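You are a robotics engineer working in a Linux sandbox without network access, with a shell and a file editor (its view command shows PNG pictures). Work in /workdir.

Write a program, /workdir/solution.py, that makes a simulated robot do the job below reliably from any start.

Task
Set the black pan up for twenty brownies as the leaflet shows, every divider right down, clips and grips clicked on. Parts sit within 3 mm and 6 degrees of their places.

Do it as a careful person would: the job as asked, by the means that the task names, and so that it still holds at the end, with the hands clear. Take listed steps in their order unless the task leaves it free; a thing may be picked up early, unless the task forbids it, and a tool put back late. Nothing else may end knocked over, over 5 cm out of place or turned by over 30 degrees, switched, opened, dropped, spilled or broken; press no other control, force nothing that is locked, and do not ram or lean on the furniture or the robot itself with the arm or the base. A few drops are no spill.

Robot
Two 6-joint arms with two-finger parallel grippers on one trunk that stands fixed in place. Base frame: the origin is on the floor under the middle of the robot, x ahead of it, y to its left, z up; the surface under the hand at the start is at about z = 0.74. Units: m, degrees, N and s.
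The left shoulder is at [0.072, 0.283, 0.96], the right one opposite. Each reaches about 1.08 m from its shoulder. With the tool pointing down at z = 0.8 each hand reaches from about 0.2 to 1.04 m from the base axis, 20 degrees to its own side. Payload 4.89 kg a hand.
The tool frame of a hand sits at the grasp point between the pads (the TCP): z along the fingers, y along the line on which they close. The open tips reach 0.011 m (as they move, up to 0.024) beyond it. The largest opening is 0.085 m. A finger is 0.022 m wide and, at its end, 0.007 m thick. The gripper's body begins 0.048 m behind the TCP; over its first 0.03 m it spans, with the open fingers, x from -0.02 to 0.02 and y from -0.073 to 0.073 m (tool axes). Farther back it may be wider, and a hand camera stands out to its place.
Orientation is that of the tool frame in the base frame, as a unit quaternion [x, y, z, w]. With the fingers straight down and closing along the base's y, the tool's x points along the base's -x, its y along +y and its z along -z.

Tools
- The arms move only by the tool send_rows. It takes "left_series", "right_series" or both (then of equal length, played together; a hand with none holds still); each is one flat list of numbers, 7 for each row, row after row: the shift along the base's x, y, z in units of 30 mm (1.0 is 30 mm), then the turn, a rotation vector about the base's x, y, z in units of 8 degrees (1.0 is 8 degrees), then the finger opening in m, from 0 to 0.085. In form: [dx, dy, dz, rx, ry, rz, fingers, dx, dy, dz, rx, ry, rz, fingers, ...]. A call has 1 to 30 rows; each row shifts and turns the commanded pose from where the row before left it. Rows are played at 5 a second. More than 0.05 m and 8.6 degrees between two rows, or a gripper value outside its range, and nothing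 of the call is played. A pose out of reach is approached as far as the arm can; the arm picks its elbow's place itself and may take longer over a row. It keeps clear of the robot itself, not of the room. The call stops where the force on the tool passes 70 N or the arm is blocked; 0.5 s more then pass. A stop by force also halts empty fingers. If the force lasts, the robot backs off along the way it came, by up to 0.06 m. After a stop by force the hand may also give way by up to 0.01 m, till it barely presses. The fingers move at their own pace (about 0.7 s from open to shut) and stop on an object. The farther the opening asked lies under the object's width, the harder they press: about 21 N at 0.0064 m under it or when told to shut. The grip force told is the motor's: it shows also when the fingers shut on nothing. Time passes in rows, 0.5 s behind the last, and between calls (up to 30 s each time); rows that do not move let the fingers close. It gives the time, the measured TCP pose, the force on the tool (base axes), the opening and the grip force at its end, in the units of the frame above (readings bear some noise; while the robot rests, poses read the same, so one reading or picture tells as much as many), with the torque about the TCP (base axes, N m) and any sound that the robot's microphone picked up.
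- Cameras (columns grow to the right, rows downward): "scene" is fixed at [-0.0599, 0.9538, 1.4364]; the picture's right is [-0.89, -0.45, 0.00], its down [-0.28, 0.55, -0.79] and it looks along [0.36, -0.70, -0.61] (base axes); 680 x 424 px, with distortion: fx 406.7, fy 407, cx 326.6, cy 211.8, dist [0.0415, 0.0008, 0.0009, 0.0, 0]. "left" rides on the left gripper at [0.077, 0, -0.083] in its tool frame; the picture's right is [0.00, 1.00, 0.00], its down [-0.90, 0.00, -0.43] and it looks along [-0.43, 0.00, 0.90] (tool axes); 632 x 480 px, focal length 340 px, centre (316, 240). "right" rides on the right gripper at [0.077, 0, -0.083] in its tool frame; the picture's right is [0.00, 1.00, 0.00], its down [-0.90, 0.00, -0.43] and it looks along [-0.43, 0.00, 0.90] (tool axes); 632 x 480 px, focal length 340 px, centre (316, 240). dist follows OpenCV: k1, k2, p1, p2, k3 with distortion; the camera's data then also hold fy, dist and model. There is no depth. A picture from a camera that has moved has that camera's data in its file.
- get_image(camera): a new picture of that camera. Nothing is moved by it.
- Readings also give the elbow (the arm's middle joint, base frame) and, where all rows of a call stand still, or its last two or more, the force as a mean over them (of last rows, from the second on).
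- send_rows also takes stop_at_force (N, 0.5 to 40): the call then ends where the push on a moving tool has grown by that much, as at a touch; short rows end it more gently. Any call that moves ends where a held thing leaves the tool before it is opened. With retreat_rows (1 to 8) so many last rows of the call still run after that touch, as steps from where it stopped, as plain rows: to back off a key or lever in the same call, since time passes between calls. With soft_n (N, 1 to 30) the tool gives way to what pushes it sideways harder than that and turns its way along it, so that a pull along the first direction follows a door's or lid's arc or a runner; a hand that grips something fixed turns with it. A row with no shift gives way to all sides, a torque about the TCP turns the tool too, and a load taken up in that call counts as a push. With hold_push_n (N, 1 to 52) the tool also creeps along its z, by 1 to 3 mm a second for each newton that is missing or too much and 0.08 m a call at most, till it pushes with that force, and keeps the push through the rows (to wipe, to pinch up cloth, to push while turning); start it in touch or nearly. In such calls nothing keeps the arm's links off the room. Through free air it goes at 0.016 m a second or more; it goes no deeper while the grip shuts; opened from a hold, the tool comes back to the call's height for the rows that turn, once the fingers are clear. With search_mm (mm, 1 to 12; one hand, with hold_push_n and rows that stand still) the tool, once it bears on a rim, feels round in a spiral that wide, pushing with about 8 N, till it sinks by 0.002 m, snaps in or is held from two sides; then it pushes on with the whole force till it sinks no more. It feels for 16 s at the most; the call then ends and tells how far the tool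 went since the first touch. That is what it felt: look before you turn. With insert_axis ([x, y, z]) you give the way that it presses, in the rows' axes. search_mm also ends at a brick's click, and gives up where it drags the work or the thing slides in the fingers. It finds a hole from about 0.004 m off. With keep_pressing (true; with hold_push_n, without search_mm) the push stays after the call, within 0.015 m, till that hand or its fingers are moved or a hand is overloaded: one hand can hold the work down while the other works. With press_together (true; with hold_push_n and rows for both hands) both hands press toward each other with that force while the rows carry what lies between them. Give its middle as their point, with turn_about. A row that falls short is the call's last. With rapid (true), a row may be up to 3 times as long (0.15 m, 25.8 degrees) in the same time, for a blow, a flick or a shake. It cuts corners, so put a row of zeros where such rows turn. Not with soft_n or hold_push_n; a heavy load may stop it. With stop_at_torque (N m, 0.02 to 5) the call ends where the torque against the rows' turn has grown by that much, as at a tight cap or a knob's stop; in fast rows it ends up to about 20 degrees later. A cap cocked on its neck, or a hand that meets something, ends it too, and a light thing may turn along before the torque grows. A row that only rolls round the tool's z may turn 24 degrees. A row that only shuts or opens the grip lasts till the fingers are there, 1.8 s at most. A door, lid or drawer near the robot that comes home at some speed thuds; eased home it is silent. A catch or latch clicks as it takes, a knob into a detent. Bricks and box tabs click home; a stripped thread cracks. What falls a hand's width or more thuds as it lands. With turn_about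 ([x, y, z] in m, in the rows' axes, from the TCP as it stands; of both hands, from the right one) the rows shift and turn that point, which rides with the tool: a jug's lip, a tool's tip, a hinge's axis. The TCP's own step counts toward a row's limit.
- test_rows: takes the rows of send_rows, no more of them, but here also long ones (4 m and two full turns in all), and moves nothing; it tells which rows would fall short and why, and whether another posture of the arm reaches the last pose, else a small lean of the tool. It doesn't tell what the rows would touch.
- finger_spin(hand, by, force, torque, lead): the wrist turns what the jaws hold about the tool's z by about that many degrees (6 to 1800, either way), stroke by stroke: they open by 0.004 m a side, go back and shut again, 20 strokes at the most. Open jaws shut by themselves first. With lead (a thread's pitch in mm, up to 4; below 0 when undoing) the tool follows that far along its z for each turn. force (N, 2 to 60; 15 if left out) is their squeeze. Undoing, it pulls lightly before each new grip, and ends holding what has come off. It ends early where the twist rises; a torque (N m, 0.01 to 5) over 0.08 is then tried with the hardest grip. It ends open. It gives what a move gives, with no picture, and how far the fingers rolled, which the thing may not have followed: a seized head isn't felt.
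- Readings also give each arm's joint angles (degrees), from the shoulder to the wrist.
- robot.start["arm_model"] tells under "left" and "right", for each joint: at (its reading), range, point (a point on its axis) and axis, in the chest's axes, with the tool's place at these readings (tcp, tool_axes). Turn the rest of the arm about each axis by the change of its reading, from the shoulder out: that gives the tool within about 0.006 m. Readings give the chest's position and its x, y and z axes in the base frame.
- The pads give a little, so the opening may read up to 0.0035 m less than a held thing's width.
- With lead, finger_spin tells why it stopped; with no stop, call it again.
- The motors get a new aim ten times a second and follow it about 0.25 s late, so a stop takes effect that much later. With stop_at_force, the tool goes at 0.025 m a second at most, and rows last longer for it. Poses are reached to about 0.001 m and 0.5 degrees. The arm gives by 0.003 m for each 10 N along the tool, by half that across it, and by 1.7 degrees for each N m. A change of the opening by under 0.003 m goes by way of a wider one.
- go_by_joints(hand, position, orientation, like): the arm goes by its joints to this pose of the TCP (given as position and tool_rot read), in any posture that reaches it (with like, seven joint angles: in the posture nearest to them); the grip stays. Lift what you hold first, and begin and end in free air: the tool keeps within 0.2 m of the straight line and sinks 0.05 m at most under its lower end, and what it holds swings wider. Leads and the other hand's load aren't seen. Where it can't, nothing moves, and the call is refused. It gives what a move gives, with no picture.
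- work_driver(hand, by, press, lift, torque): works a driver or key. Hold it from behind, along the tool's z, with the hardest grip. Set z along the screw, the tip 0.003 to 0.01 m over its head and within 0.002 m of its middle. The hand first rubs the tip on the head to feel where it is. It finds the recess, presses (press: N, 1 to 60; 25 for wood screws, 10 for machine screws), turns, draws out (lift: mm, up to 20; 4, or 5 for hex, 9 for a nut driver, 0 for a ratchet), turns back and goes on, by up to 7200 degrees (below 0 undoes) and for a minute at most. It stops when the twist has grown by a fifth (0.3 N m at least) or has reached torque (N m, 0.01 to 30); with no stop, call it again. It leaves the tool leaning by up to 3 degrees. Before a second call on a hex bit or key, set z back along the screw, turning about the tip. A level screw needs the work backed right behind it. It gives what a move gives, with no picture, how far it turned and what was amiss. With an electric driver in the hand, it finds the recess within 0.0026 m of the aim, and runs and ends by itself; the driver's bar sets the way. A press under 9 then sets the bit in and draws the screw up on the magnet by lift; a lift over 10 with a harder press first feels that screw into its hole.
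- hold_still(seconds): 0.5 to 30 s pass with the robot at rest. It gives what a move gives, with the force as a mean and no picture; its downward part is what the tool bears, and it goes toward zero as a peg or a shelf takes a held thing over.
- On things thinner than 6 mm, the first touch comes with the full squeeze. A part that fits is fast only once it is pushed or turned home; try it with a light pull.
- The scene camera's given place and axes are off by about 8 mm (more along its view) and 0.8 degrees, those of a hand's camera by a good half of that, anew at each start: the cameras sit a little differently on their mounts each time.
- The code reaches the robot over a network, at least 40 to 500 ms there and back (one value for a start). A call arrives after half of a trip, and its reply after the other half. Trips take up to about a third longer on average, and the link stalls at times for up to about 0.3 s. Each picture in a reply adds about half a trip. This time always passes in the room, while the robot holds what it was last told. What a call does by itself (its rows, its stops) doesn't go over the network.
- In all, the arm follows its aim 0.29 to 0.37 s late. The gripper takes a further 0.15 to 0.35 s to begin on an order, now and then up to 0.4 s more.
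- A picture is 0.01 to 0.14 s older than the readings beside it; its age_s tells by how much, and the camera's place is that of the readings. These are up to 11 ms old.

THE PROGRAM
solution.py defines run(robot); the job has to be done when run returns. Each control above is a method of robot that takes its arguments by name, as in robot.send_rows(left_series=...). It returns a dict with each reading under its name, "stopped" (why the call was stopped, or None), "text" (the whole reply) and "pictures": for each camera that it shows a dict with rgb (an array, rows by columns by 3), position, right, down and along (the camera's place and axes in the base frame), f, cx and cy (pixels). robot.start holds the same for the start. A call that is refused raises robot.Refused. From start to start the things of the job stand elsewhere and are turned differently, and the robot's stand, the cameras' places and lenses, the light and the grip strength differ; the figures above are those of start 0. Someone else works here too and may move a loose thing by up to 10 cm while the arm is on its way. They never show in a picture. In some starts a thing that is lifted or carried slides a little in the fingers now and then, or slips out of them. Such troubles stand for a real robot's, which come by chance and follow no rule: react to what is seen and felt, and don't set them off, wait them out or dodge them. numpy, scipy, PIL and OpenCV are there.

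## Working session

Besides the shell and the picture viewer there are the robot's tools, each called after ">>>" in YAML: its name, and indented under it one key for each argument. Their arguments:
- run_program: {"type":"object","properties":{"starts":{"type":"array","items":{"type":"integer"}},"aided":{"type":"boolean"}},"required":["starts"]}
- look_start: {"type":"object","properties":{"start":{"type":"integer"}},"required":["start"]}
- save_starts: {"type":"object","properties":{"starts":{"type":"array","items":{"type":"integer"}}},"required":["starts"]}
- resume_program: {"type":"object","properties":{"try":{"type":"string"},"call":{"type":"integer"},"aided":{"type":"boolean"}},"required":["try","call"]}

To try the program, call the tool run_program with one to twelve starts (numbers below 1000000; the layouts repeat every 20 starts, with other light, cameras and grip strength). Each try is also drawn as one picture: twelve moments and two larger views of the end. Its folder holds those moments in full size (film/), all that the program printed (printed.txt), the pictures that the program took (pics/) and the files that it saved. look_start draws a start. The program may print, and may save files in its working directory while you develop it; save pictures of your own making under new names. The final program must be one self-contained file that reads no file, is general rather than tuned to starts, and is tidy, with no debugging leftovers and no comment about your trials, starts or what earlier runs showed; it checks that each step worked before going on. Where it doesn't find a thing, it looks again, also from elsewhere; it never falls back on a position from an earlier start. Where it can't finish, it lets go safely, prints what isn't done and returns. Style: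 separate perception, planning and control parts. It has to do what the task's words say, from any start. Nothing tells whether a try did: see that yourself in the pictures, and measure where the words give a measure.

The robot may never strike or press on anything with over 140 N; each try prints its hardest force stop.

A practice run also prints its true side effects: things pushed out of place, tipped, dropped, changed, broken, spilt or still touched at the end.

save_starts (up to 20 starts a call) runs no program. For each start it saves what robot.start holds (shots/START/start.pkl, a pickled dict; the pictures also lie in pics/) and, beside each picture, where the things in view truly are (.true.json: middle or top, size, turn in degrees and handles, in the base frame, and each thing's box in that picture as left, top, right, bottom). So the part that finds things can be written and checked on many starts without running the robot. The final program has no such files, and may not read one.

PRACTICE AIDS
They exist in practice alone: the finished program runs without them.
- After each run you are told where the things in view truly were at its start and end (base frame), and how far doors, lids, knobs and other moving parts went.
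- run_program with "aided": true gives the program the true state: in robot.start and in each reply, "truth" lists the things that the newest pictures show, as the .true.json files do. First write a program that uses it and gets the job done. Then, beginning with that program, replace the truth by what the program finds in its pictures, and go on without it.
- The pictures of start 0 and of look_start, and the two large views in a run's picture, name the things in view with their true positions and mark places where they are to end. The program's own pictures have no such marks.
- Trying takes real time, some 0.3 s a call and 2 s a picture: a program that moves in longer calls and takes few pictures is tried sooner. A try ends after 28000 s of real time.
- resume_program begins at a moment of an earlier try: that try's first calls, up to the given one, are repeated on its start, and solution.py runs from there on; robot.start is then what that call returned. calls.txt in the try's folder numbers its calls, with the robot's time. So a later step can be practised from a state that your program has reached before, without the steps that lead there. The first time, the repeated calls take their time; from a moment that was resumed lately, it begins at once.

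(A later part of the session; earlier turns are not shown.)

```bash
cd /workdir; ls; ls src dev runs | head -100; wc -l src/*; cat dev/mk.sh; cat dev/x_drop.py
```

```text
dev
pics
runs
shots
solution.py
src
start0
dev:
P.pkl
P1.pkl
P2.pkl
P3.pkl
an.py
cal.pkl
crop.py
debug.py
e1.py
e10.py
e2.py
e3.py
e4.py
e5.py
e6.py
e7.py
e8.py
e9.py
ed.py
g1.py
g2.py
g3.py
g4.py
geo.py
lay.py
lib0.py
lib1.py
lv.py
m0.png
m12.png
m18.png
m6.png
mk.sh
mont.py
mont2.py
off.py
src_v1
t1.py
t10.py
t2.py
t3.py
t4.py
t5.py
t6.py
t7.py
t8.py
t9.py
v.png
v1.png
v2.png
x_drop.py
x_flat.py
x_ho.py

runs:
002_start0
003_start0
004_start0
005_start0
006_start0
007_start0
008_start0
009_start0
010_start0
011_start1
011_start2
012_start10
012_start11
012_start12
012_start13
012_start14
012_start3
012_start4
012_start5
012_start6
012_start7
012_start8
012_start9
013_start0
013_start5
014_start0
014_start5
015_start15
015_start16
015_start17
015_start18
015_start19
015_start4
015_start5
015_start8
016_start0
016_start4
017_start4
018_start4
019_start4
020_start4
021_start1
021_start2
021_start3
  313 src/a_geometry.py
  465 src/b_perception.py
  240 src/c_planning.py
  145 src/d_control.py
  427 src/e_job.py
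 1590 total
#!/bin/bash
# mk.sh [debug [experiment.py]]
cd /workdir; cat src/*.py > solution.py
[ -n "$1" ] && cat dev/debug.py >> solution.py
[ -n "$2" ] && cat $2 >> solution.py
python3 -c "import ast;ast.parse(open('solution.py').read())" && wc -l solution.py

# injected drops in the real flow
_place0 = Job.place
_V = {}
def _place(self, arm, seat):
    i = self.seats.index(seat)
    if i not in _V: return _place0(self, arm, seat)
    share = _V.pop(i); load = arm.load; turn = self.way_in(arm, load, seat)
    goal = load.tool_at(raised(seat.pose @ turn, seat.lip + 0.018))
    way = [arm.pose] + route(self.world, arm.hand, arm.pose, goal, 0.002, load)
    frames = [arm.pose] + [f for a, b in zip(way, way[1:]) for f in between(arm.hand, a, b, 0.02)[1:] + [b]]
    k = max(2, int(share * len(frames))); frames = (frames + [goal] * 3)[:k + 4]
    rows = arm._rows(frames)
    for r in rows[k:]: r[6] = load.grasp.width + 0.008
    arm.load = None; arm._send(rows); arm.asked = rows[-1][6]; arm.grip(arm.asked)
    self.world.put(load.part, arm.pose @ load.pose); load.part.lost = True
    log('DROP', load.part.shape.name, 'share %.2f' % share, load.part.middle * 1000)
    raise Setback('injected drop')
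Job.place = _place
def experiment(job, robot):
    rng = np.random.default_rng(int(robot.start['pictures']['left']['rgb'].astype(np.int64).sum() % 100003))
    for i in [0, 1 + rng.integers(3), 4 + rng.integers(4), 8 + rng.integers(2), 10 + rng.integers(2)]: _V[int(i)] = rng.uniform(0.1, 0.95)
    job.run()
```

```bash
cd /workdir; cat src/a_geometry.py src/b_perception.py
```

```text
"""Sets the divided brownie pan up: insert, long and short dividers, rim clips, handle grips.

Parts of this file: geometry, perception, planning, control, and the job that ties them together.
Poses are 4 x 4 matrices in the base frame; lengths are metres and angles degrees.
"""
import functools
import itertools

import cv2
import numpy as np
from scipy.spatial.transform import Rotation

# ======================================================================================
# Geometry
# ======================================================================================

MM = 0.001
TABLE_Z = 0.74
HANDS = ('left', 'right')


def pose(x=0.0, y=0.0, z=0.0, yaw=0.0, pitch=0.0, roll=0.0):
    result = np.eye(4)
    result[:3, :3] = Rotation.from_euler('ZYX', [yaw, pitch, roll], degrees=True).as_matrix()
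    result[:3, 3] = x, y, z
    return result


def twist(step):
    """The pose of a shift step[:3] and a rotation vector step[3:] (radians)."""
    result = np.eye(4)
    result[:3, :3] = Rotation.from_rotvec(step[3:]).as_matrix()
    result[:3, 3] = step[:3]
    return result


def untwist(frame):
    return np.r_[frame[:3, 3], Rotation.from_matrix(frame[:3, :3]).as_rotvec()]


def inverse(frame):
    result = np.eye(4)
    result[:3, :3] = frame[:3, :3].T
    result[:3, 3] = -frame[:3, 3] @ frame[:3, :3]
    return result


def apply(frame, points):
    return np.asarray(points) @ frame[:3, :3].T + frame[:3, 3]


def raised(frame, height):
    return pose(z=height) @ frame


def heading(frame):
    return np.degrees(np.arctan2(frame[1, 0], frame[0, 0]))


def tilt(frame):
    return np.degrees(np.arccos(np.clip(frame[2, 2], -1, 1)))


def standing(frame):
    return tilt(frame) < 0.5 and abs(frame[2, 3] - TABLE_Z) < 0.5 * MM


def distance(a, b):
    return np.linalg.norm(a[:3, 3] - b[:3, 3])


def angle(a, b):
    return np.degrees(np.linalg.norm(untwist(inverse(a) @ b)[3:]))


def wrap(degrees, period=360.0):
    return (degrees + period / 2) % period - period / 2


HALF_TURN = pose(yaw=180)
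FINGERS_DOWN = pose(pitch=180)


def box(x0, x1, y0, y1, z0, z1):
    """Low and high corner of a box that is given in millimetres."""
    return np.sort(np.array([[x0, y0, z0], [x1, y1, z1]]) * MM, axis=0)


def corners(boxes):
    pick = np.array(list(itertools.product((0, 1), repeat=3)))
    return boxes[:, pick, np.arange(3)]


def lowest(boxes, frame):
    return apply(frame, corners(boxes))[..., 2].min()


def box_edges(boxes):
    pairs = [(a, a | bit) for a in range(8) for bit in (1, 2, 4) if not a & bit]
    return corners(boxes)[:, pairs].reshape(-1, 2, 3)


def sample(segments, spacing):
    """Points along the segments, and the unit direction at each."""
    points, directions = [], []
    for start, end in segments:
        length = np.linalg.norm(end - start)
        count = max(1, round(length / spacing))
        points.append(start + np.outer((np.arange(count) + 0.5) / count, end - start))
        directions.append(np.tile((end - start) / length, (count, 1)))
    return np.vstack(points), np.vstack(directions)


def path(*points):
    """Segments through points that are given in millimetres."""
    points = np.array(points) * MM
    return list(zip(points[:-1], points[1:]))


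def first_hit(origin, rays, boxes):
    """For each ray, the multiple of it at which it first meets one of the boxes."""
    steps = (boxes[None] - origin) / np.where(np.abs(rays) < 1e-12, 1e-12, rays)[:, None, None, :]
    enter, leave = steps.min(2).max(2), steps.max(2).min(2)
    return np.where((enter < leave) & (leave > 0), enter, np.inf).min(1)


class Shape:
    """A thing as boxes in its own frame: origin under its middle, x along it, z up.

    outline: the edges that show from any side above it; patches: points that show its colour;
    slits: points in its notches or its groove, each between two points on the metal or plastic beside it.
    """

    def __init__(self, name, colour, boxes, outline, patches, slits=(), spacing=4 * MM, upright_edges=True):
        self.name, self.colour, self.boxes = name, colour, np.array(boxes)
        edges = box_edges(self.boxes)
        lengths = np.abs(edges[:, 1] - edges[:, 0])
        keep = (lengths.max(1) > 6 * MM) & (upright_edges | (lengths[:, 2] == 0))
        self.points, self.directions = sample(edges[keep], spacing)
        self.lines = np.concatenate([edges, outline])
        self.outline = sample(outline, sum(np.linalg.norm(b - a) for a, b in outline) / 64)
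        self.patches, self.slits = np.array(patches) * MM, np.array(slits) * MM
        self.corners = corners(self.boxes).reshape(-1, 3)
        self.low, self.high = self.corners.min(0), self.corners.max(0)
        self.middle, self.size = (self.low + self.high) / 2, self.high - self.low


def pan_shape():
    boxes, outline = [box(-123.7, 123.7, -97.7, 97.7, 4.5, 7)], []
    for s in (1, -1):
        boxes += [box(-123.7, 123.7, 94.7 * s, 97.7 * s, 4.5, 56.2), box(120.7 * s, 123.7 * s, -97.7, 97.7, 4.5, 56.2),
                  box(123.7 * s, 163.6 * s, -45.1, 45.1, 45.6, 47.6), box(150.8 * s, 154 * s, -40, 40, 47.6, 55.5)]
        outline += path((124 * s, 45, 47), (164 * s, 45, 47), (164 * s, -45, 47), (124 * s, -45, 47))
        outline += path((124, 45 * s, 56), (124, 98 * s, 56), (-124, 98 * s, 56), (-124, 45 * s, 56))
    patches = [(x, y, 45) for x in (-110, -50, 50, 110) for y in (-92, 92)]
    patches += [(x, y, 47) for x in (-145, -132, 132, 145) for y in (-25, 25)]
    return Shape('pan', 'black', boxes, outline, patches, upright_edges=False)


def insert_shape():
    boxes, outline = [box(-119, 119, -93, 93, 0, 3)], []
    for s in (1, -1):
        boxes += [box(116 * s, 119 * s, -93, 93, 0, 42), box(116 * s, 119 * s, -26, 26, 42, 80)]
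        outline += path((-116, 93 * s, 2), (116, 93 * s, 2)) + path((118 * s, -26, 80), (118 * s, 26, 80))
        outline += path((118, 93 * s, 2), (118, 93 * s, 42), (118, 26 * s, 42))
        outline += path((-118, 93 * s, 2), (-118, 93 * s, 42), (-118, 26 * s, 42))
    return Shape('insert', 'steel', boxes, outline, [(x, y, 3) for x in (-80, -27, 27, 80) for y in (-65, 0, 65)])


def holder_shape():
    cuts = [-118] + [y + side for y in HOLDER_ROWS for side in (-2, 2)] + [118]
    boxes = [box(-80, 80, -118, 118, 0, 8)]
    boxes += [box(53 * s, 63 * s, a, b, 8, 22) for s in (1, -1) for a, b in zip(cuts[::2], cuts[1::2])]
    outline = path((80, 118, 6), (-80, 118, 6), (-80, -118, 6), (80, -118, 6), (80, 118, 6))
    patches = [(x, y, 12) for x in (-65, 0, 65) for y in (-110, -50, 0, 50, 110)]
    return Shape('holder', 'wood', boxes, outline, patches)


def leaflet_shape():
    """The leaning board as a flight of steps; it is known by its lower row of panels and their drawings."""
    def on_board(across, up):
        return across, -96.5 + up * np.sin(np.radians(27)), up * np.cos(np.radians(27))

    boxes = [box(-210, 210, on_board(0, up)[1], 96.5, on_board(0, up)[2], on_board(0, up + 33)[2]) for up in range(0, 297, 33)]
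    lines = [[(-201, up), (201, up)] for up in (11, 146)] + [[(x, 11), (x, 146)] for x in np.linspace(-201, 201, 5)]
    lines.append([(113, 38), (185, 38), (185, 96), (113, 96), (113, 38)])
    outline = [segment for line in lines for segment in path(*(on_board(*point) for point in line))]
    patches = [on_board(x + dx, up + dz) for x, up in ((-152, 60), (-53, 60), (48, 76), (149, 67))
               for dx, dz in ((-28, 0), (28, 0), (0, 16), (0, -16))]
    return Shape('leaflet', 'ink', boxes, outline, patches, spacing=50 * MM)


def divider_shape(name, colour, half, notches, notched, whole):
    """A plate that is whole between the heights `whole` and has its notches between those of `notched`."""
    cuts = [-half] + [x + side for x in notches for side in (-1.5, 1.5)] + [half]
    boxes = [box(-half, half, -1, 1, *whole)] + [box(a, b, -1, 1, *notched) for a, b in zip(cuts[::2], cuts[1::2])]
    outline = path((-half, 0, 0), (half, 0, 0), (half, 0, 40), (-half, 0, 40), (-half, 0, 0))
    patches = [(x * half, 0, z) for x in (-0.85, -0.4, 0.4, 0.85) for z in (10, 30)]
    slits = [[(x + side, 0, notched[0] + z) for side in (-5, 0, 5)] for x in notches for z in (5, 10, 15)]
    return Shape(name, colour, boxes, outline, patches, slits, spacing=3 * MM)


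def block_shape(name, colour, half_length, half_width, height):
    """A clip or a grip; the narrower top box stands for its rounded shoulders."""
    x, y, z = half_length, half_width, height
    boxes = [box(-x, x, -y, y, 0, z - 2), box(-x, x, 2 - y, y - 2, z - 2, z)]
    outline = path((x, y, z / 2), (-x, y, z / 2), (-x, -y, z / 2), (x, -y, z / 2), (x, y, z / 2))
    stations = np.linspace(-0.8, 0.8, 5) * x
    slits = [[(along, side, 0) for side in (2.5 - y, 0, y - 2.5)] for along in stations]
    return Shape(name, colour, boxes, outline, [(along, 0, z / 2) for along in stations], slits, spacing=2 * MM)


LONG_ROWS, SHORT_ROWS, HOLDER_ROWS = (46, 0, -46), (-69, -23, 23, 69), range(-99, 100, 33)
PAN, INSERT, HOLDER, LEAFLET = pan_shape(), insert_shape(), holder_shape(), leaflet_shape()
LONG = divider_shape('long divider', 'steel', 115, SHORT_ROWS, (20, 40), (0, 20))
SHORT = divider_shape('short divider', 'brass', 92, sorted(LONG_ROWS), (0, 20), (20, 40))
CLIP = block_shape('rim clip', 'teal', 29, 10, 16)
GRIP = block_shape('handle grip', 'red', 42, 11, 18)
DIVIDERS, BLOCKS = (LONG, SHORT), (CLIP, GRIP)


def tip_reach(opening):
    """How far the fingertips reach beyond the TCP; they swing back as they open."""
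    return np.interp(opening, [0, 0.02, 0.04, 0.06, 0.085], [0.024, 0.0237, 0.0222, 0.0187, 0.011])


@functools.lru_cache(maxsize=256)
def gripper_boxes(opening):
    """Fingers, linkage, body, camera and wrist in the tool frame."""
    gap, tip = opening / MM / 2, tip_reach(opening) / MM
    boxes = [box(-38, 38, -45, 45, -135, -65), box(-55, 55, -55, 55, -300, -135), box(55, 105, -25, 25, -125, -85)]
    for s in (1, -1):
        boxes += [box(-11, 11, gap * s, (gap + 8) * s, tip - 8, tip),
                  box(-11, 11, gap * s, (gap + 14) * s, tip - 40, tip - 8),
                  box(-14, 14, gap * s, (gap + 30) * s, tip - 58, tip - 37),
                  box(-20, 20, (gap * 0.6 + 3) * s, (gap * 0.5 + 52) * s, -78, tip - 56)]
    return np.array(boxes)


def gap(boxes, frame, other_boxes, other_frame):
    """At least how far two sets of boxes are apart; below zero they overlap by that much."""
    ours, theirs = frame[:3, :3].T, other_frame[:3, :3].T
    axes = np.vstack([ours, theirs, np.cross(ours[:, None], theirs[None]).reshape(-1, 3)])
    lengths = np.linalg.norm(axes, axis=1)
    axes = axes[lengths > 0.01] / lengths[lengths > 0.01, None]

    def spans(which, where):
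        return apply(where, which.mean(1)) @ axes.T, (which[:, 1] - which[:, 0]) / 2 @ np.abs(axes @ where[:3, :3]).T

    (middles, halves), (other_middles, other_halves) = spans(boxes, frame), spans(other_boxes, other_frame)
    return (np.abs(middles[:, None] - other_middles) - halves[:, None] - other_halves).max(2).min()


def nearest_turn(frame, like):
    """All things here look the same after half a turn; gives the pose that is nearer to `like`."""
    return min(frame, frame @ HALF_TURN, key=lambda variant: angle(variant, like))


class Thing:
    """A thing in the room. `on` is the thing that it sits in and moves with; a lost one has to be looked for."""

    def __init__(self, shape):
        self.shape, self.pose, self.on, self.lost, self.searches = shape, None, None, True, 0

    @property
    def middle(self):
        return apply(self.pose, self.shape.middle)

    @property
    def known(self):
        return not self.lost and (self.on is None or self.on.known)


class World:
    """Where the things are believed to be."""

    def __init__(self):
        shapes = [PAN, HOLDER, INSERT] + [LONG] * 3 + [SHORT] * 4 + [CLIP, GRIP] * 2 + [LEAFLET]
        self.things = [Thing(shape) for shape in shapes]
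        self.pan, self.holder, self.insert, *_, self.leaflet = self.things
        self.worktop = None

    def note_worktop(self):
        """Takes the rectangle that the standing things span as a part of the table that is sure to be there."""
        points = np.vstack([apply(frame, shape.corners) for shape, frame in self.others() if standing(frame)])
        self.worktop = points.min(0)[:2], points.max(0)[:2]

    def on_worktop(self, shape, frame):
        points = apply(frame, shape.corners)[:, :2]
        return (points > self.worktop[0]).all() and (points < self.worktop[1]).all()

    def put(self, thing, frame):
        for other in self.things:
            if other.on is thing:
                self.put(other, frame @ inverse(thing.pose) @ other.pose)
        thing.pose, thing.lost = frame, False

    def others(self, *without):
        return [(thing.shape, thing.pose) for thing in self.things if thing not in without and thing.known]

    def room(self, boxes, frame, *without):
        """At least how far the boxes are from the things, up to 5 cm."""
        points = apply(frame, corners(boxes).reshape(-1, 3))
        low, high, result = points.min(0), points.max(0), 0.05
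        for shape, where in self.others(*without):
            theirs = apply(where, shape.corners)
            if max((theirs.min(0) - high).max(), (low - theirs.max(0)).max()) < result:
                result = min(result, gap(boxes, frame, shape.boxes, where))
        return result

    def clearance(self, boxes, frame, *without):
        """Like `room`, but the table counts too."""
        return min(self.room(boxes, frame, *without), lowest(boxes, frame) - TABLE_Z)


# ======================================================================================
# Perception
# ======================================================================================

CAMERA_TILT = 25.5
CAMERA_IN_TOOL = pose(0.077, 0, -0.083, pitch=-CAMERA_TILT) @ pose(yaw=90)
ORIENTATIONS = 8
HIDDEN_SLITS = 0.15


def freedom(x, y, z, roll, pitch, yaw):
    """How far a pose may be off along (mm) and about (degrees) its own axes."""
    return np.r_[np.array([x, y, z]) * MM, np.radians([roll, pitch, yaw])]


STANDING = freedom(20, 20, 0.01, 0.005, 0.005, 20)
ANY_WAY = freedom(20, 20, 20, 20, 20, 20)
BARELY = freedom(0.7, 0.7, 0.3, 0.1, 0.1, 0.3)
IN_ITS_BASE = freedom(2, 2, 0.01, 0.005, 0.005, 1)
IN_THE_FINGERS = freedom(8, 0.7, 8, 1, 6, 0.5)
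MOUNT_PLAY = freedom(4, 4, 4, 0.5, 0.5, 0.5)


def orientation(along):
    """Which of the orientations an edge has that runs this way in a picture."""
    return np.round(np.arctan2(along[..., 0], -along[..., 1]) * ORIENTATIONS / np.pi).astype(int) % ORIENTATIONS


class Camera:
    """What is learnt about one hand's camera: its seat on the mount and its colour of the table."""

    def __init__(self):
        self.mount = np.eye(4)
        self.white = None


class View:
    """One picture of a hand's camera, with the pose of the tool that took it."""

    def __init__(self, camera, picture, tcp, opening, other_hand):
< truncated lines 356-511 >
...rame, support, count, spread):
        self.pose, self.support, self.count, self.spread = frame, support, count, spread

    def holds(self, support=0.6, count=30):
        return self.support >= support and self.count >= count


def fit(views, shape, frame, play=STANDING, others=(), reaches=(8, 5, 3, 2, 2), calibrate=False):
    """Moves the shape till its contour lies on the pictures' edges.

    With `calibrate` the cameras' mounts are fitted along with it.
    """
    cameras = list({id(view.camera): view.camera for view in views}.values()) if calibrate else []
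    prior = 1 / np.concatenate([play, [0.4]] + [MOUNT_PLAY] * len(cameras)) ** 2
    guess, swell, support, count, information = frame, 0.0, 0.0, 0, np.diag(prior)
    for reach in reaches:
        matches, count = [], 0
        for view in views:
            points, pixels, normals = contour(view, shape, frame, others)
            if len(points):
                offsets = edge_offsets(view, shape.colour, pixels + swell * normals, normals, reach) + swell
                found = np.isfinite(offsets)
                matches.append((view, points[found], (pixels + offsets[:, None] * normals)[found], normals[found]))
                count += len(points)
        if sum(len(match[1]) for match in matches) < 6:
            return Fit(guess, 0.0, count, play)
        for _ in range(4):
            rows, misses = [], []
            for view, points, targets, normals in matches:
                local = apply(inverse(view.eye) @ frame, points)
                pull = normals * view.focal / local[:, 2:]
                pull = np.c_[pull, -(pull * local[:, :2]).sum(1) / local[:, 2]]
                on_shape = pull @ view.eye[:3, :3].T @ frame[:3, :3]
                on_mount = -np.c_[pull, np.cross(local, pull)]
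                rows.append(np.hstack([on_shape, np.cross(points, on_shape), np.ones((len(points), 1))]
                                      + [on_mount * (camera is view.camera) for camera in cameras]))
                misses.append(((targets - view.project(apply(frame, points))[0]) * normals).sum(1) - swell)
            rows, misses = np.vstack(rows), np.concatenate(misses)
            weights = 0.5 / (1 + (misses / max(0.5, reach / 4)) ** 2)
            state = np.concatenate([untwist(inverse(guess) @ frame), [swell]] + [untwist(c.mount) for c in cameras])
            information = rows.T @ (rows * weights[:, None]) + np.diag(prior)
            step = np.linalg.solve(information, rows.T @ (weights * misses) - prior * state)
            frame, swell = frame @ twist(step[:6]), float(np.clip(swell + step[6], -1.2, 1.2))
            for camera, change in zip(cameras, step[7:].reshape(-1, 6)):
                camera.mount = camera.mount @ twist(change)
        support = (np.abs(misses) < 1.2).sum() / count
    return Fit(frame, support, count, np.sqrt(np.diag(np.linalg.inv(information))[:6]))


def rate(views, shape, frames, reach):
    """For many poses at once, how well the shape's colour and outline show there (0 to 1)."""
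    points, directions = shape.outline
    scores = []

    def project(view, chunk, model):
        relative = (inverse(view.eye) @ chunk).astype(np.float32)
        local = model.astype(np.float32) @ relative[:, :3, :3].transpose(0, 2, 1) + relative[:, None, :3, 3]
        pixels = local[..., :2] / np.maximum(local[..., 2:], 1e-3) * np.float32(view.focal) + np.float32(view.centre)
        return pixels, view.shows(pixels, local[..., 2])

    for chunk in np.array_split(frames, 1 + len(frames) // 3000):
        total = count = 0
        for view in views:
            pixels, seen = project(view, chunk, shape.patches)
            total, count = total + (view.at(view.likeness(shape.colour), pixels) * seen).sum(1), count + seen.sum(1)
        score = (total + 0.2) / (count + 0.5)
        likely = score > 0.4
        total = count = 0
        for view in views:
            pixels, seen = project(view, chunk[likely], points)
            layer = orientation(project(view, chunk[likely], points + directions * 5 * MM)[0] - pixels)
            total, count = total + (view.at(view.response(shape.colour, reach), pixels, layer) * seen).sum(1), count + seen.sum(1)
        score[likely] *= total / np.maximum(count + 4, 0.7 * len(points))
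        scores.append(score * likely)
    return np.concatenate(scores)


def distinct(frames, scores, shape, number, apart, allowed=None):
    """The best-rated poses that differ from each other; half a turn makes no difference."""
    extent = np.diag(shape.size) / 2
    chosen = []
    for index in np.argsort(-scores)[:3000]:
        middle, axes = apply(frames[index], shape.middle), extent @ frames[index][:3, :3].T
        if all(np.linalg.norm(middle - m) + np.minimum(np.linalg.norm(axes - a, axis=1), np.linalg.norm(axes + a, axis=1)).max()
               > apart for _, m, a in chosen) and (allowed is None or allowed(frames[index])):
            chosen.append((index, middle, axes))
            if len(chosen) == number:
                break
    return frames[[index for index, _, _ in chosen]]


def climb(views, shape, frame, play, random):
    """Improves a pose by trying ever smaller changes. Gives the pose and its rating."""
    free = (play > freedom(1, 1, 1, 1, 1, 1)) * np.r_[[1.0] * 3, np.minimum(1 / shape.size.max() * 2, [40] * 3)]
    for reach, size in ((6, 6 * MM), (6, 4 * MM), (4, 3 * MM), (2, 2 * MM), (2, 1 * MM)):
        steps = random.normal(size=(40 * np.count_nonzero(free), 6)) * free * size
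        steps[0] = 0
        changes = np.tile(np.eye(4), (len(steps), 1, 1))
        changes[:, :3, :3], changes[:, :3, 3] = Rotation.from_rotvec(steps[:, 3:]).as_matrix(), steps[:, :3]
        scores = rate(views, shape, frame @ changes, reach)
        frame = frame @ changes[scores.argmax()]
    return frame, scores.max()


def search(views, shape, frames, play=STANDING, others=(), number=8, allowed=None):
    """Looks for the shape at and near these poses. Gives (rating, fit) pairs, the best first."""
    if not len(frames):
        return []
    random, found = np.random.default_rng(0), []
    for frame in distinct(frames, rate(views, shape, frames, 6), shape, number, 0.02, allowed):
        frame, _ = climb(views, shape, frame, play, random)
        result = fit(views, shape, frame, play, others, reaches=(4, 3, 2, 2))
        found.append((rate(views, shape, result.pose[None], 2)[0], result))
    return sorted(found, key=lambda pair: -pair[0] * pair[1].support)


def standing_poses(views, shape, centre, radius, turn=180):
    """Upright poses on the table round a place, wherever the views show some of the shape's colour."""
    size = shape.size.max()
    step = np.clip(size / 20, 5 * MM, 12 * MM)
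    line = np.arange(-radius, radius + step / 2, step)
    places = np.stack(np.meshgrid(line + centre[0], line + centre[1], [TABLE_Z]), -1).reshape(-1, 3)
    likely = np.zeros(len(places), bool)
    for view in views:
        pixels, depths = view.project(places + [0, 0, shape.patches[:, 2].mean()])
        near = cv2.dilate(view.likeness(shape.colour), np.ones((5, 5), np.uint8))
        likely |= view.shows(pixels, depths) & (view.at(near, pixels) > 0) | (size > 0.1) & view.at(view.blind, pixels)
    turns = np.array([pose(yaw=yaw) for yaw in np.arange(0, turn, np.degrees(2 * step / size))])
    frames = np.tile(turns, (likely.sum(), 1, 1))
    frames[:, :3, 3] = np.repeat(places[likely], len(turns), axis=0)
    return frames


def straight_edges(views, colour, centre, radius, number=60):
    """Straight edges in space near a place that several views agree on, as pairs of end points."""
    heights = TABLE_Z + np.arange(0, 0.12, 0.006)
    lows, highs = (grid.ravel() for grid in np.meshgrid(*[np.arange(len(heights))] * 2))
    shares = np.linspace(0.1, 0.9, 7)[:, None]
    found = []
    for source in views:
        image = np.clip(source.signal(colour).mean(2) * 170, 0, 255).astype(np.uint8)
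        segments = cv2.createLineSegmentDetector().detect(image)[0]
        for ends in () if segments is None else segments.reshape(-1, 2, 2):
            length, rays, eye = np.linalg.norm(ends[1] - ends[0]), source.rays(ends), source.eye[:3, 3]
            known = source.at(source.familiar, ends[0] * (1 - shares) + ends[1] * shares, orientation(ends[1] - ends[0]))
            if length < 18 or rays[:, 2].max() > -0.2 or known.mean() > 0.7:
                continue
            first, last = (eye + np.outer(heights - eye[2], ray / ray[2]) for ray in rays)
            if np.linalg.norm((first[5] + last[5])[:2] / 2 - centre[:2]) > radius:
                continue
            points, score = first[lows, None] * (1 - shares) + last[highs, None] * shares, 0
            for view in views:
                pixels, depths = view.project(points)
                strength = view.at(view.response(colour, 2), pixels, orientation(pixels[:, -1:] - pixels[:, :1]))
                score = score + np.where(view.shows(pixels, depths), strength, 0.3).mean(1)
            best = (score - 0.01 * np.abs(lows - highs)).argmax()
            found.append((score[best] + length / 400, first[lows[best]], last[highs[best]]))
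    return [ends for _, *ends in sorted(found, key=lambda edge: -edge[0])[:number]]


def fallen_poses(views, shape, centre, radius):
    """Poses of a part, lying any way round a place, that put one of its long edges on an edge in the views."""
    frames = [np.empty((0, 4, 4))]
    for ends in straight_edges(views, shape.colour, centre, radius + shape.size[0] / 4):
        for first, last in (ends, ends[::-1]) if shape is INSERT else (ends,):
            x, y, z = last - first
            line = pose(*(first + last) / 2, np.degrees(np.arctan2(y, x)), np.degrees(np.arctan2(-z, np.hypot(x, y))))
            slack = max(0.005, shape.size[0] - np.linalg.norm(last - first)) / 2
            rolls = np.array([line @ pose(roll=roll) for roll in (range(-40, 41, 4) if shape is INSERT else range(0, 360, 15))])
            frames += [rolls @ pose(shift, shape.high[1]) for shift in np.linspace(-slack, slack, 3 + int(slack / 0.006))]
    frames = np.concatenate(frames)
    return frames[np.linalg.norm(frames[:, :2, 3] - centre[:2], axis=1) < radius]


def slit_contrast(views, shape, frame):
    """How clearly the notches or the groove show where this pose has them; None if they face away."""
    contrasts = []
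    for view in views:
        pixels, depths = view.project(apply(frame, shape.slits))
        to_eye = apply(inverse(frame), view.eye[:3, 3])
        facing = abs(to_eye[1]) if shape in DIVIDERS else -to_eye[2]
        seen = view.shows(pixels, depths).all(1)
        if facing > 0.3 * np.linalg.norm(to_eye) and seen.any():
            before, middle, after = np.log(view.at(view.rgb, pixels[seen]) + 0.05).transpose(1, 0, 2)
            ridge = np.abs(middle - (before + after) / 2) - np.abs(before - after) / 2
            contrasts.append(np.maximum(ridge, 0).mean())
    return max(contrasts, default=None)


def right_way_round(views, shape, frame, others):
    """Of the fits that fill about the same space, the one whose slits show, or else are hidden."""
    candidates = []
    for roll in (0, 180) if shape in DIVIDERS else (0, 90, 180, 270):
        rolled = frame @ pose(*shape.middle, roll=roll) @ pose(*-shape.middle)
        result = fit(views, shape, rolled, ANY_WAY, others, reaches=(4, 3, 2, 2))
        contrast = slit_contrast(views, shape, result.pose)
        candidates.append((HIDDEN_SLITS if contrast is None else contrast, result))
    return max(candidates, key=lambda pair: pair[0] + 0.3 * pair[1].support)[1]


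def best_fit(views, shape, frame, play, others):
    """The best fit near a pose that may be a centimetre off."""
    fits = [fit(views, shape, frame, play, others, reaches=(4, 3, 2, 2))]
    if fits[0].support < 0.85:
        fits += [fit(views, shape, frame, play, others, reaches=(12, 8, 5, 3, 2, 2))]
        fits += [result for _, result in search(views, shape, frame[None], play, others)]
    return max(fits, key=lambda result: result.support)


def recognise(views, world, thing, frames, play):
    """The fit, at or near one of these poses, at which the thing shows and can rest; None if there is none."""
    def rests(frame, slack=4 * MM):
        return -4 * MM - slack < world.clearance(thing.shape.boxes, frame, thing) < 5 * MM + slack

    for rating, result in search(views, thing.shape, frames, play, world.others(thing), 10, rests):
        if rating > 0.2 and result.holds() and rests(result.pose, 0):
            return result
    return None


def standing_pose(views, world, thing, centre, radius):
    """The pose of a thing that stands on the table round a place; None if it doesn't show."""
    result = recognise(views, world, thing, standing_poses(views, thing.shape, centre, radius), STANDING)
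    return result and result.pose


def any_pose(views, world, thing, centre, radius, likely=()):
    """The pose of a part that lies any way round a place; None if it doesn't show.

    One of the `likely` poses, or standing on the table, is preferred where it fits about as well.
    """
    shape, others = thing.shape, world.others(thing)
    for view in views:
        view.discount(others)
    frames = np.concatenate([poses(views, shape, centre, radius) for poses in (fallen_poses, standing_poses)])
    result = recognise(views, world, thing, frames, ANY_WAY)
    if result is None:
        return None
    if shape is not INSERT:
        result = right_way_round(views, shape, result.pose, others)
    upright = pose(*result.pose[:2, 3], TABLE_Z, heading(result.pose))
    for frame, play in [(frame, BARELY) for frame in likely] + [(upright, STANDING)]:
        frame = nearest_turn(frame, result.pose)
        if distance(frame, result.pose) < 0.012 and angle(frame, result.pose) < 15:
            simple = fit(views, shape, frame, play, others, reaches=(3, 2, 2))
            if simple.support > result.support - 0.1:
                return simple.pose if play is STANDING else frame
    return result.pose


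def leaflet_pose(views):
    """Where the leaflet stands, facing the robot; None if it doesn't show."""
    frames = np.array([pose(x, y, TABLE_Z, yaw) for x, y, yaw in itertools.product(
        np.arange(0.55, 1.05, 0.015), np.arange(-0.25, 0.55, 0.015), np.arange(-114, -65, 6))])
    random = np.random.default_rng(0)
    found = [climb(views, LEAFLET, frame, STANDING, random)
             for frame in distinct(frames, rate(views, LEAFLET, frames, 6), LEAFLET, 4, 0.04)]
    frame, rating = max(found, key=lambda pair: pair[1])
    return frame if rating > 0.45 else None


def brassiness(views, frame):
    """How much brass shows where a short divider at this pose would be."""
    shares = []
    for view in views:
        pixels, depths = view.project(apply(frame, SHORT.patches))
        shares += list(view.at(view.likeness('brass'), pixels)[view.shows(pixels, depths)])
    return np.mean(shares) if shares else 0.0
```

```bash
cd /workdir; sed -n 28,205p src/b_perception.py
```

```text
    return np.round(np.arctan2(along[..., 0], -along[..., 1]) * ORIENTATIONS / np.pi).astype(int) % ORIENTATIONS


class Camera:
    """What is learnt about one hand's camera: its seat on the mount and its colour of the table."""

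    def __init__(self):
        self.mount = np.eye(4)
        self.white = None


class View:
    """One picture of a hand's camera, with the pose of the tool that took it."""

    def __init__(self, camera, picture, tcp, opening, other_hand):
        self.camera = camera
        self.focal = np.array([picture['f'], picture.get('fy', picture['f'])])
        self.centre = np.array([picture['cx'], picture['cy']]) - 0.5
        rgb = np.asarray(picture['rgb'], np.float32)
        if picture.get('dist') is not None:
            matrix = np.array([[self.focal[0], 0, self.centre[0]], [0, self.focal[1], self.centre[1]], [0, 0, 1]])
            rgb = cv2.undistort(rgb, matrix, np.array(picture['dist'], float))
        axes = Rotation.from_matrix(np.array([picture['right'], picture['down'], picture['along']]).T)
        self.tool = pose(*tcp)
        self.tool[:3, :3] = axes.as_matrix() @ CAMERA_IN_TOOL[:3, :3].T
        self.size = np.array(rgb.shape[1::-1])
        self.blind = self._mask([(self.tool, gripper_boxes(opening)[3:]), other_hand])
        if camera.white is None:
            pixels = rgb[~self.blind]
            low, high = np.percentile(pixels.sum(1), (50, 85))
            camera.white = np.median(pixels[(pixels.sum(1) >= low) & (pixels.sum(1) <= high)], axis=0)
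        self.rgb = cv2.GaussianBlur(rgb, (0, 0), 0.5) / camera.white
        self.familiar = np.zeros((ORIENTATIONS, *self.size[::-1]), np.uint8)
        self._signals, self._responses = {}, {}

    @property
    def eye(self):
        return self.tool @ CAMERA_IN_TOOL @ self.camera.mount

    def project(self, points):
        local = apply(inverse(self.eye), points)
        return local[..., :2] / np.maximum(local[..., 2:], 1e-3) * self.focal + self.centre, local[..., 2]

    def rays(self, pixels):
        return np.c_[(pixels - self.centre) / self.focal, np.ones(len(pixels))] @ self.eye[:3, :3].T

    def shows(self, pixels, depths, border=4):
        inside = (depths > 0.02) & (pixels > border).all(-1) & (pixels < self.size - 1 - border).all(-1)
        return inside & ~self.at(self.blind, pixels)

    def at(self, image, pixels, *layer):
        index = np.clip(pixels + 0.5, 0, self.size - 1).astype(np.int32)
        return image[(*layer, index[..., 1], index[..., 0])]

    def _mask(self, bodies, margin=4):
        mask = np.zeros(self.size[::-1], np.uint8)
        for frame, boxes in bodies:
            for points in corners(boxes):
                pixels, depths = self.project(apply(frame, points))
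                if (depths > 0.005).sum() >= 3:
                    cv2.fillConvexPoly(mask, cv2.convexHull(pixels[depths > 0.005].astype(np.int32)), 1)
        return cv2.dilate(mask, np.ones((2 * margin + 1,) * 2, np.uint8)) > 0

    def discount(self, others):
        """Keeps the edges of things whose places are known out of later searches."""
        self.familiar[:], self._responses = 0, {}
        for shape, frame in others:
            pixels, depths = self.project(apply(frame, shape.lines))
            for start, end in pixels[(depths > 0.02).all(1)]:
                for layer in orientation(end - start) + np.arange(-1, 2):
                    cv2.line(self.familiar[layer % ORIENTATIONS], np.rint(start).astype(int), np.rint(end).astype(int), 1, 4)

    def signal(self, colour):
        """An image that is high on things of this colour. Steel mirrors, so it has none of its own."""
        if colour not in self._signals:
            r, g, b = np.moveaxis(self.rgb, 2, 0)
            excess = {'teal': (g, r), 'red': (r, g), 'brass': (g, b), 'wood': (r, b)}
            if colour in excess:
                more, less = excess[colour]
                image = np.clip((more - less) / (more + less + 0.1) / 0.3, 0, 1)[..., None]
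            else:
                image = 1 - self.rgb.mean(2, keepdims=True) if colour == 'black' else self.rgb
            self._signals[colour] = np.ascontiguousarray(image, np.float32)
        return self._signals[colour]

    def likeness(self, colour):
        """From 0 to 1, how much each pixel looks like the colour."""
        key = 'like ' + colour
        if key not in self._signals:
            r, g, b = np.moveaxis(cv2.GaussianBlur(self.rgb, (0, 0), 1.0), 2, 0)
            light = (r + g + b) / 3
            grey = np.maximum(np.abs(r - b), np.abs(r - g)) / (light + 0.15) < 0.25
            self._signals[key] = {
                'black': grey & (light < 0.45),
                'steel': grey & (light > 0.22),
                'ink': light < 0.8 * cv2.dilate(light, np.ones((41, 41), np.uint8)),
                'teal': (g > 1.25 * r + 0.02) & (b > 1.15 * r),
                'red': (r > 1.6 * g + 0.03) & (b > 0.55 * g),
                'brass': (g > 1.5 * b + 0.02) & (r > g) & (r < 1.6 * g),
                'wood': (r > 1.35 * b + 0.02) & (r < 1.75 * g),
            }[colour].astype(np.float32)
        return self._signals[key]

    def response(self, colour, reach):
        """For each orientation, how strongly an edge of it shows within `reach` pixels."""
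        if (colour, reach) not in self._responses:
            image = cv2.GaussianBlur(self.signal(colour), (0, 0), 0.8).reshape(*self.size[::-1], -1)
            gy, gx = np.gradient(image, axis=(0, 1))
            best = (gx ** 2 + gy ** 2).argmax(2)[..., None]
            gx, gy = (np.take_along_axis(g, best, 2)[..., 0] for g in (gx, gy))
            strength = np.clip(np.hypot(gx, gy) / (0.03 if colour in ('steel', 'ink') else 0.08), 0, 1) * ~self.blind
            direction = np.arctan2(gy, gx)
            disc = cv2.getStructuringElement(cv2.MORPH_ELLIPSE, (2 * reach - 1,) * 2)
            layers = [strength * np.cos(direction - k * np.pi / ORIENTATIONS) ** 16 * (1 - 0.8 * self.familiar[k])
                      for k in range(ORIENTATIONS)]
            self._responses[colour, reach] = np.array(
                [cv2.GaussianBlur(cv2.dilate(layer.astype(np.float32), disc), (0, 0), reach / 2) for layer in layers])
        return self._responses[colour, reach]


def contour(view, shape, frame, others):
    """The points of the shape's edges at which, in this view, it ends against something else.

    Gives the points (shape's frame), their pixels, and the normals that point off the shape.
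    """
    points = apply(frame, shape.points)
    pixels, depths = view.project(points)
    along = view.project(points + shape.directions @ frame[:3, :3].T * MM)[0] - pixels
    length = np.linalg.norm(along, axis=1)
    keep = view.shows(pixels, depths) & (length * depths > 0.3 * MM * view.focal[0])
    index, pixels, depths = np.flatnonzero(keep), pixels[keep], depths[keep]
    normals = along[keep][:, ::-1] * [-1, 1] / length[keep, None]

    def depth(boxes, where, offset):
        return first_hit(apply(inverse(where), view.eye[:3, 3]), view.rays(pixels + offset * normals) @ where[:3, :3], boxes)

    plus, minus = depth(shape.boxes, frame, 0.1), depth(shape.boxes, frame, -0.1)
    normals = np.where((plus > minus)[:, None], normals, -normals)
    keep = (np.abs(np.minimum(plus, minus) - depths) < 2 * MM) & np.isinf(np.maximum(plus, minus))
    index, pixels, depths, normals = index[keep], pixels[keep], depths[keep], normals[keep]
    keep = np.isinf(depth(shape.boxes, frame, 2.0))
    for other, where in others:
        keep &= np.minimum(depth(other.boxes, where, 1.5), depth(other.boxes, where, -1.5)) > depths - 1.5 * MM
    return shape.points[index[keep]], pixels[keep], normals[keep]


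def edge_offsets(view, colour, pixels, normals, reach):
    """How far along each normal the picture's edge lies (NaN for none); near and strong edges win."""
    step = 0.25
    offsets = np.arange(-reach - 1.25, reach + 1.3, step)
    sideways = normals[:, ::-1] * [-1, 1]
    profile = 0
    for shift in (-1.5, 0, 1.5):
        grid = (pixels[:, None] + offsets[:, None] * normals[:, None] + shift * sideways[:, None]).astype(np.float32)
        values = cv2.remap(view.signal(colour), grid[..., 0], grid[..., 1], cv2.INTER_CUBIC, borderMode=cv2.BORDER_REPLICATE)
        profile = profile + values.reshape(len(pixels), len(offsets), -1) / 3
    drop = profile[:, :-6] - profile[:, 6:]
    slope = np.sqrt((drop ** 2).mean(2)) if colour == 'steel' else np.maximum(drop[..., 0], 0)
    offsets = offsets[4:-4]
    before, here, after = slope[:, :-2], slope[:, 1:-1], slope[:, 2:]
    peak = (here >= before) & (here > after) & (here > (0.025 if colour == 'steel' else 0.06))
    merit = np.where(peak, np.sqrt(here) * np.exp(-(offsets / reach) ** 2), 0)
    rows, best = np.arange(len(pixels)), merit.argmax(1)
    a, b, c = before[rows, best], here[rows, best], after[rows, best]
    return np.where(merit[rows, best] > 0, offsets[best] + step / 2 * (a - c) / np.minimum(a - 2 * b + c, -1e-9), np.nan)


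class Fit:
    """A fitted pose, the share of the expected edge points that show, their number, and its uncertainty."""

    def __init__(self, frame, support, count, spread):
        self.pose, self.support, self.count, self.spread = frame, support, count, spread

    def holds(self, support=0.6, count=30):
        return self.support >= support and self.count >= count


def fit(views, shape, frame, play=STANDING, others=(), reaches=(8, 5, 3, 2, 2), calibrate=False):
```

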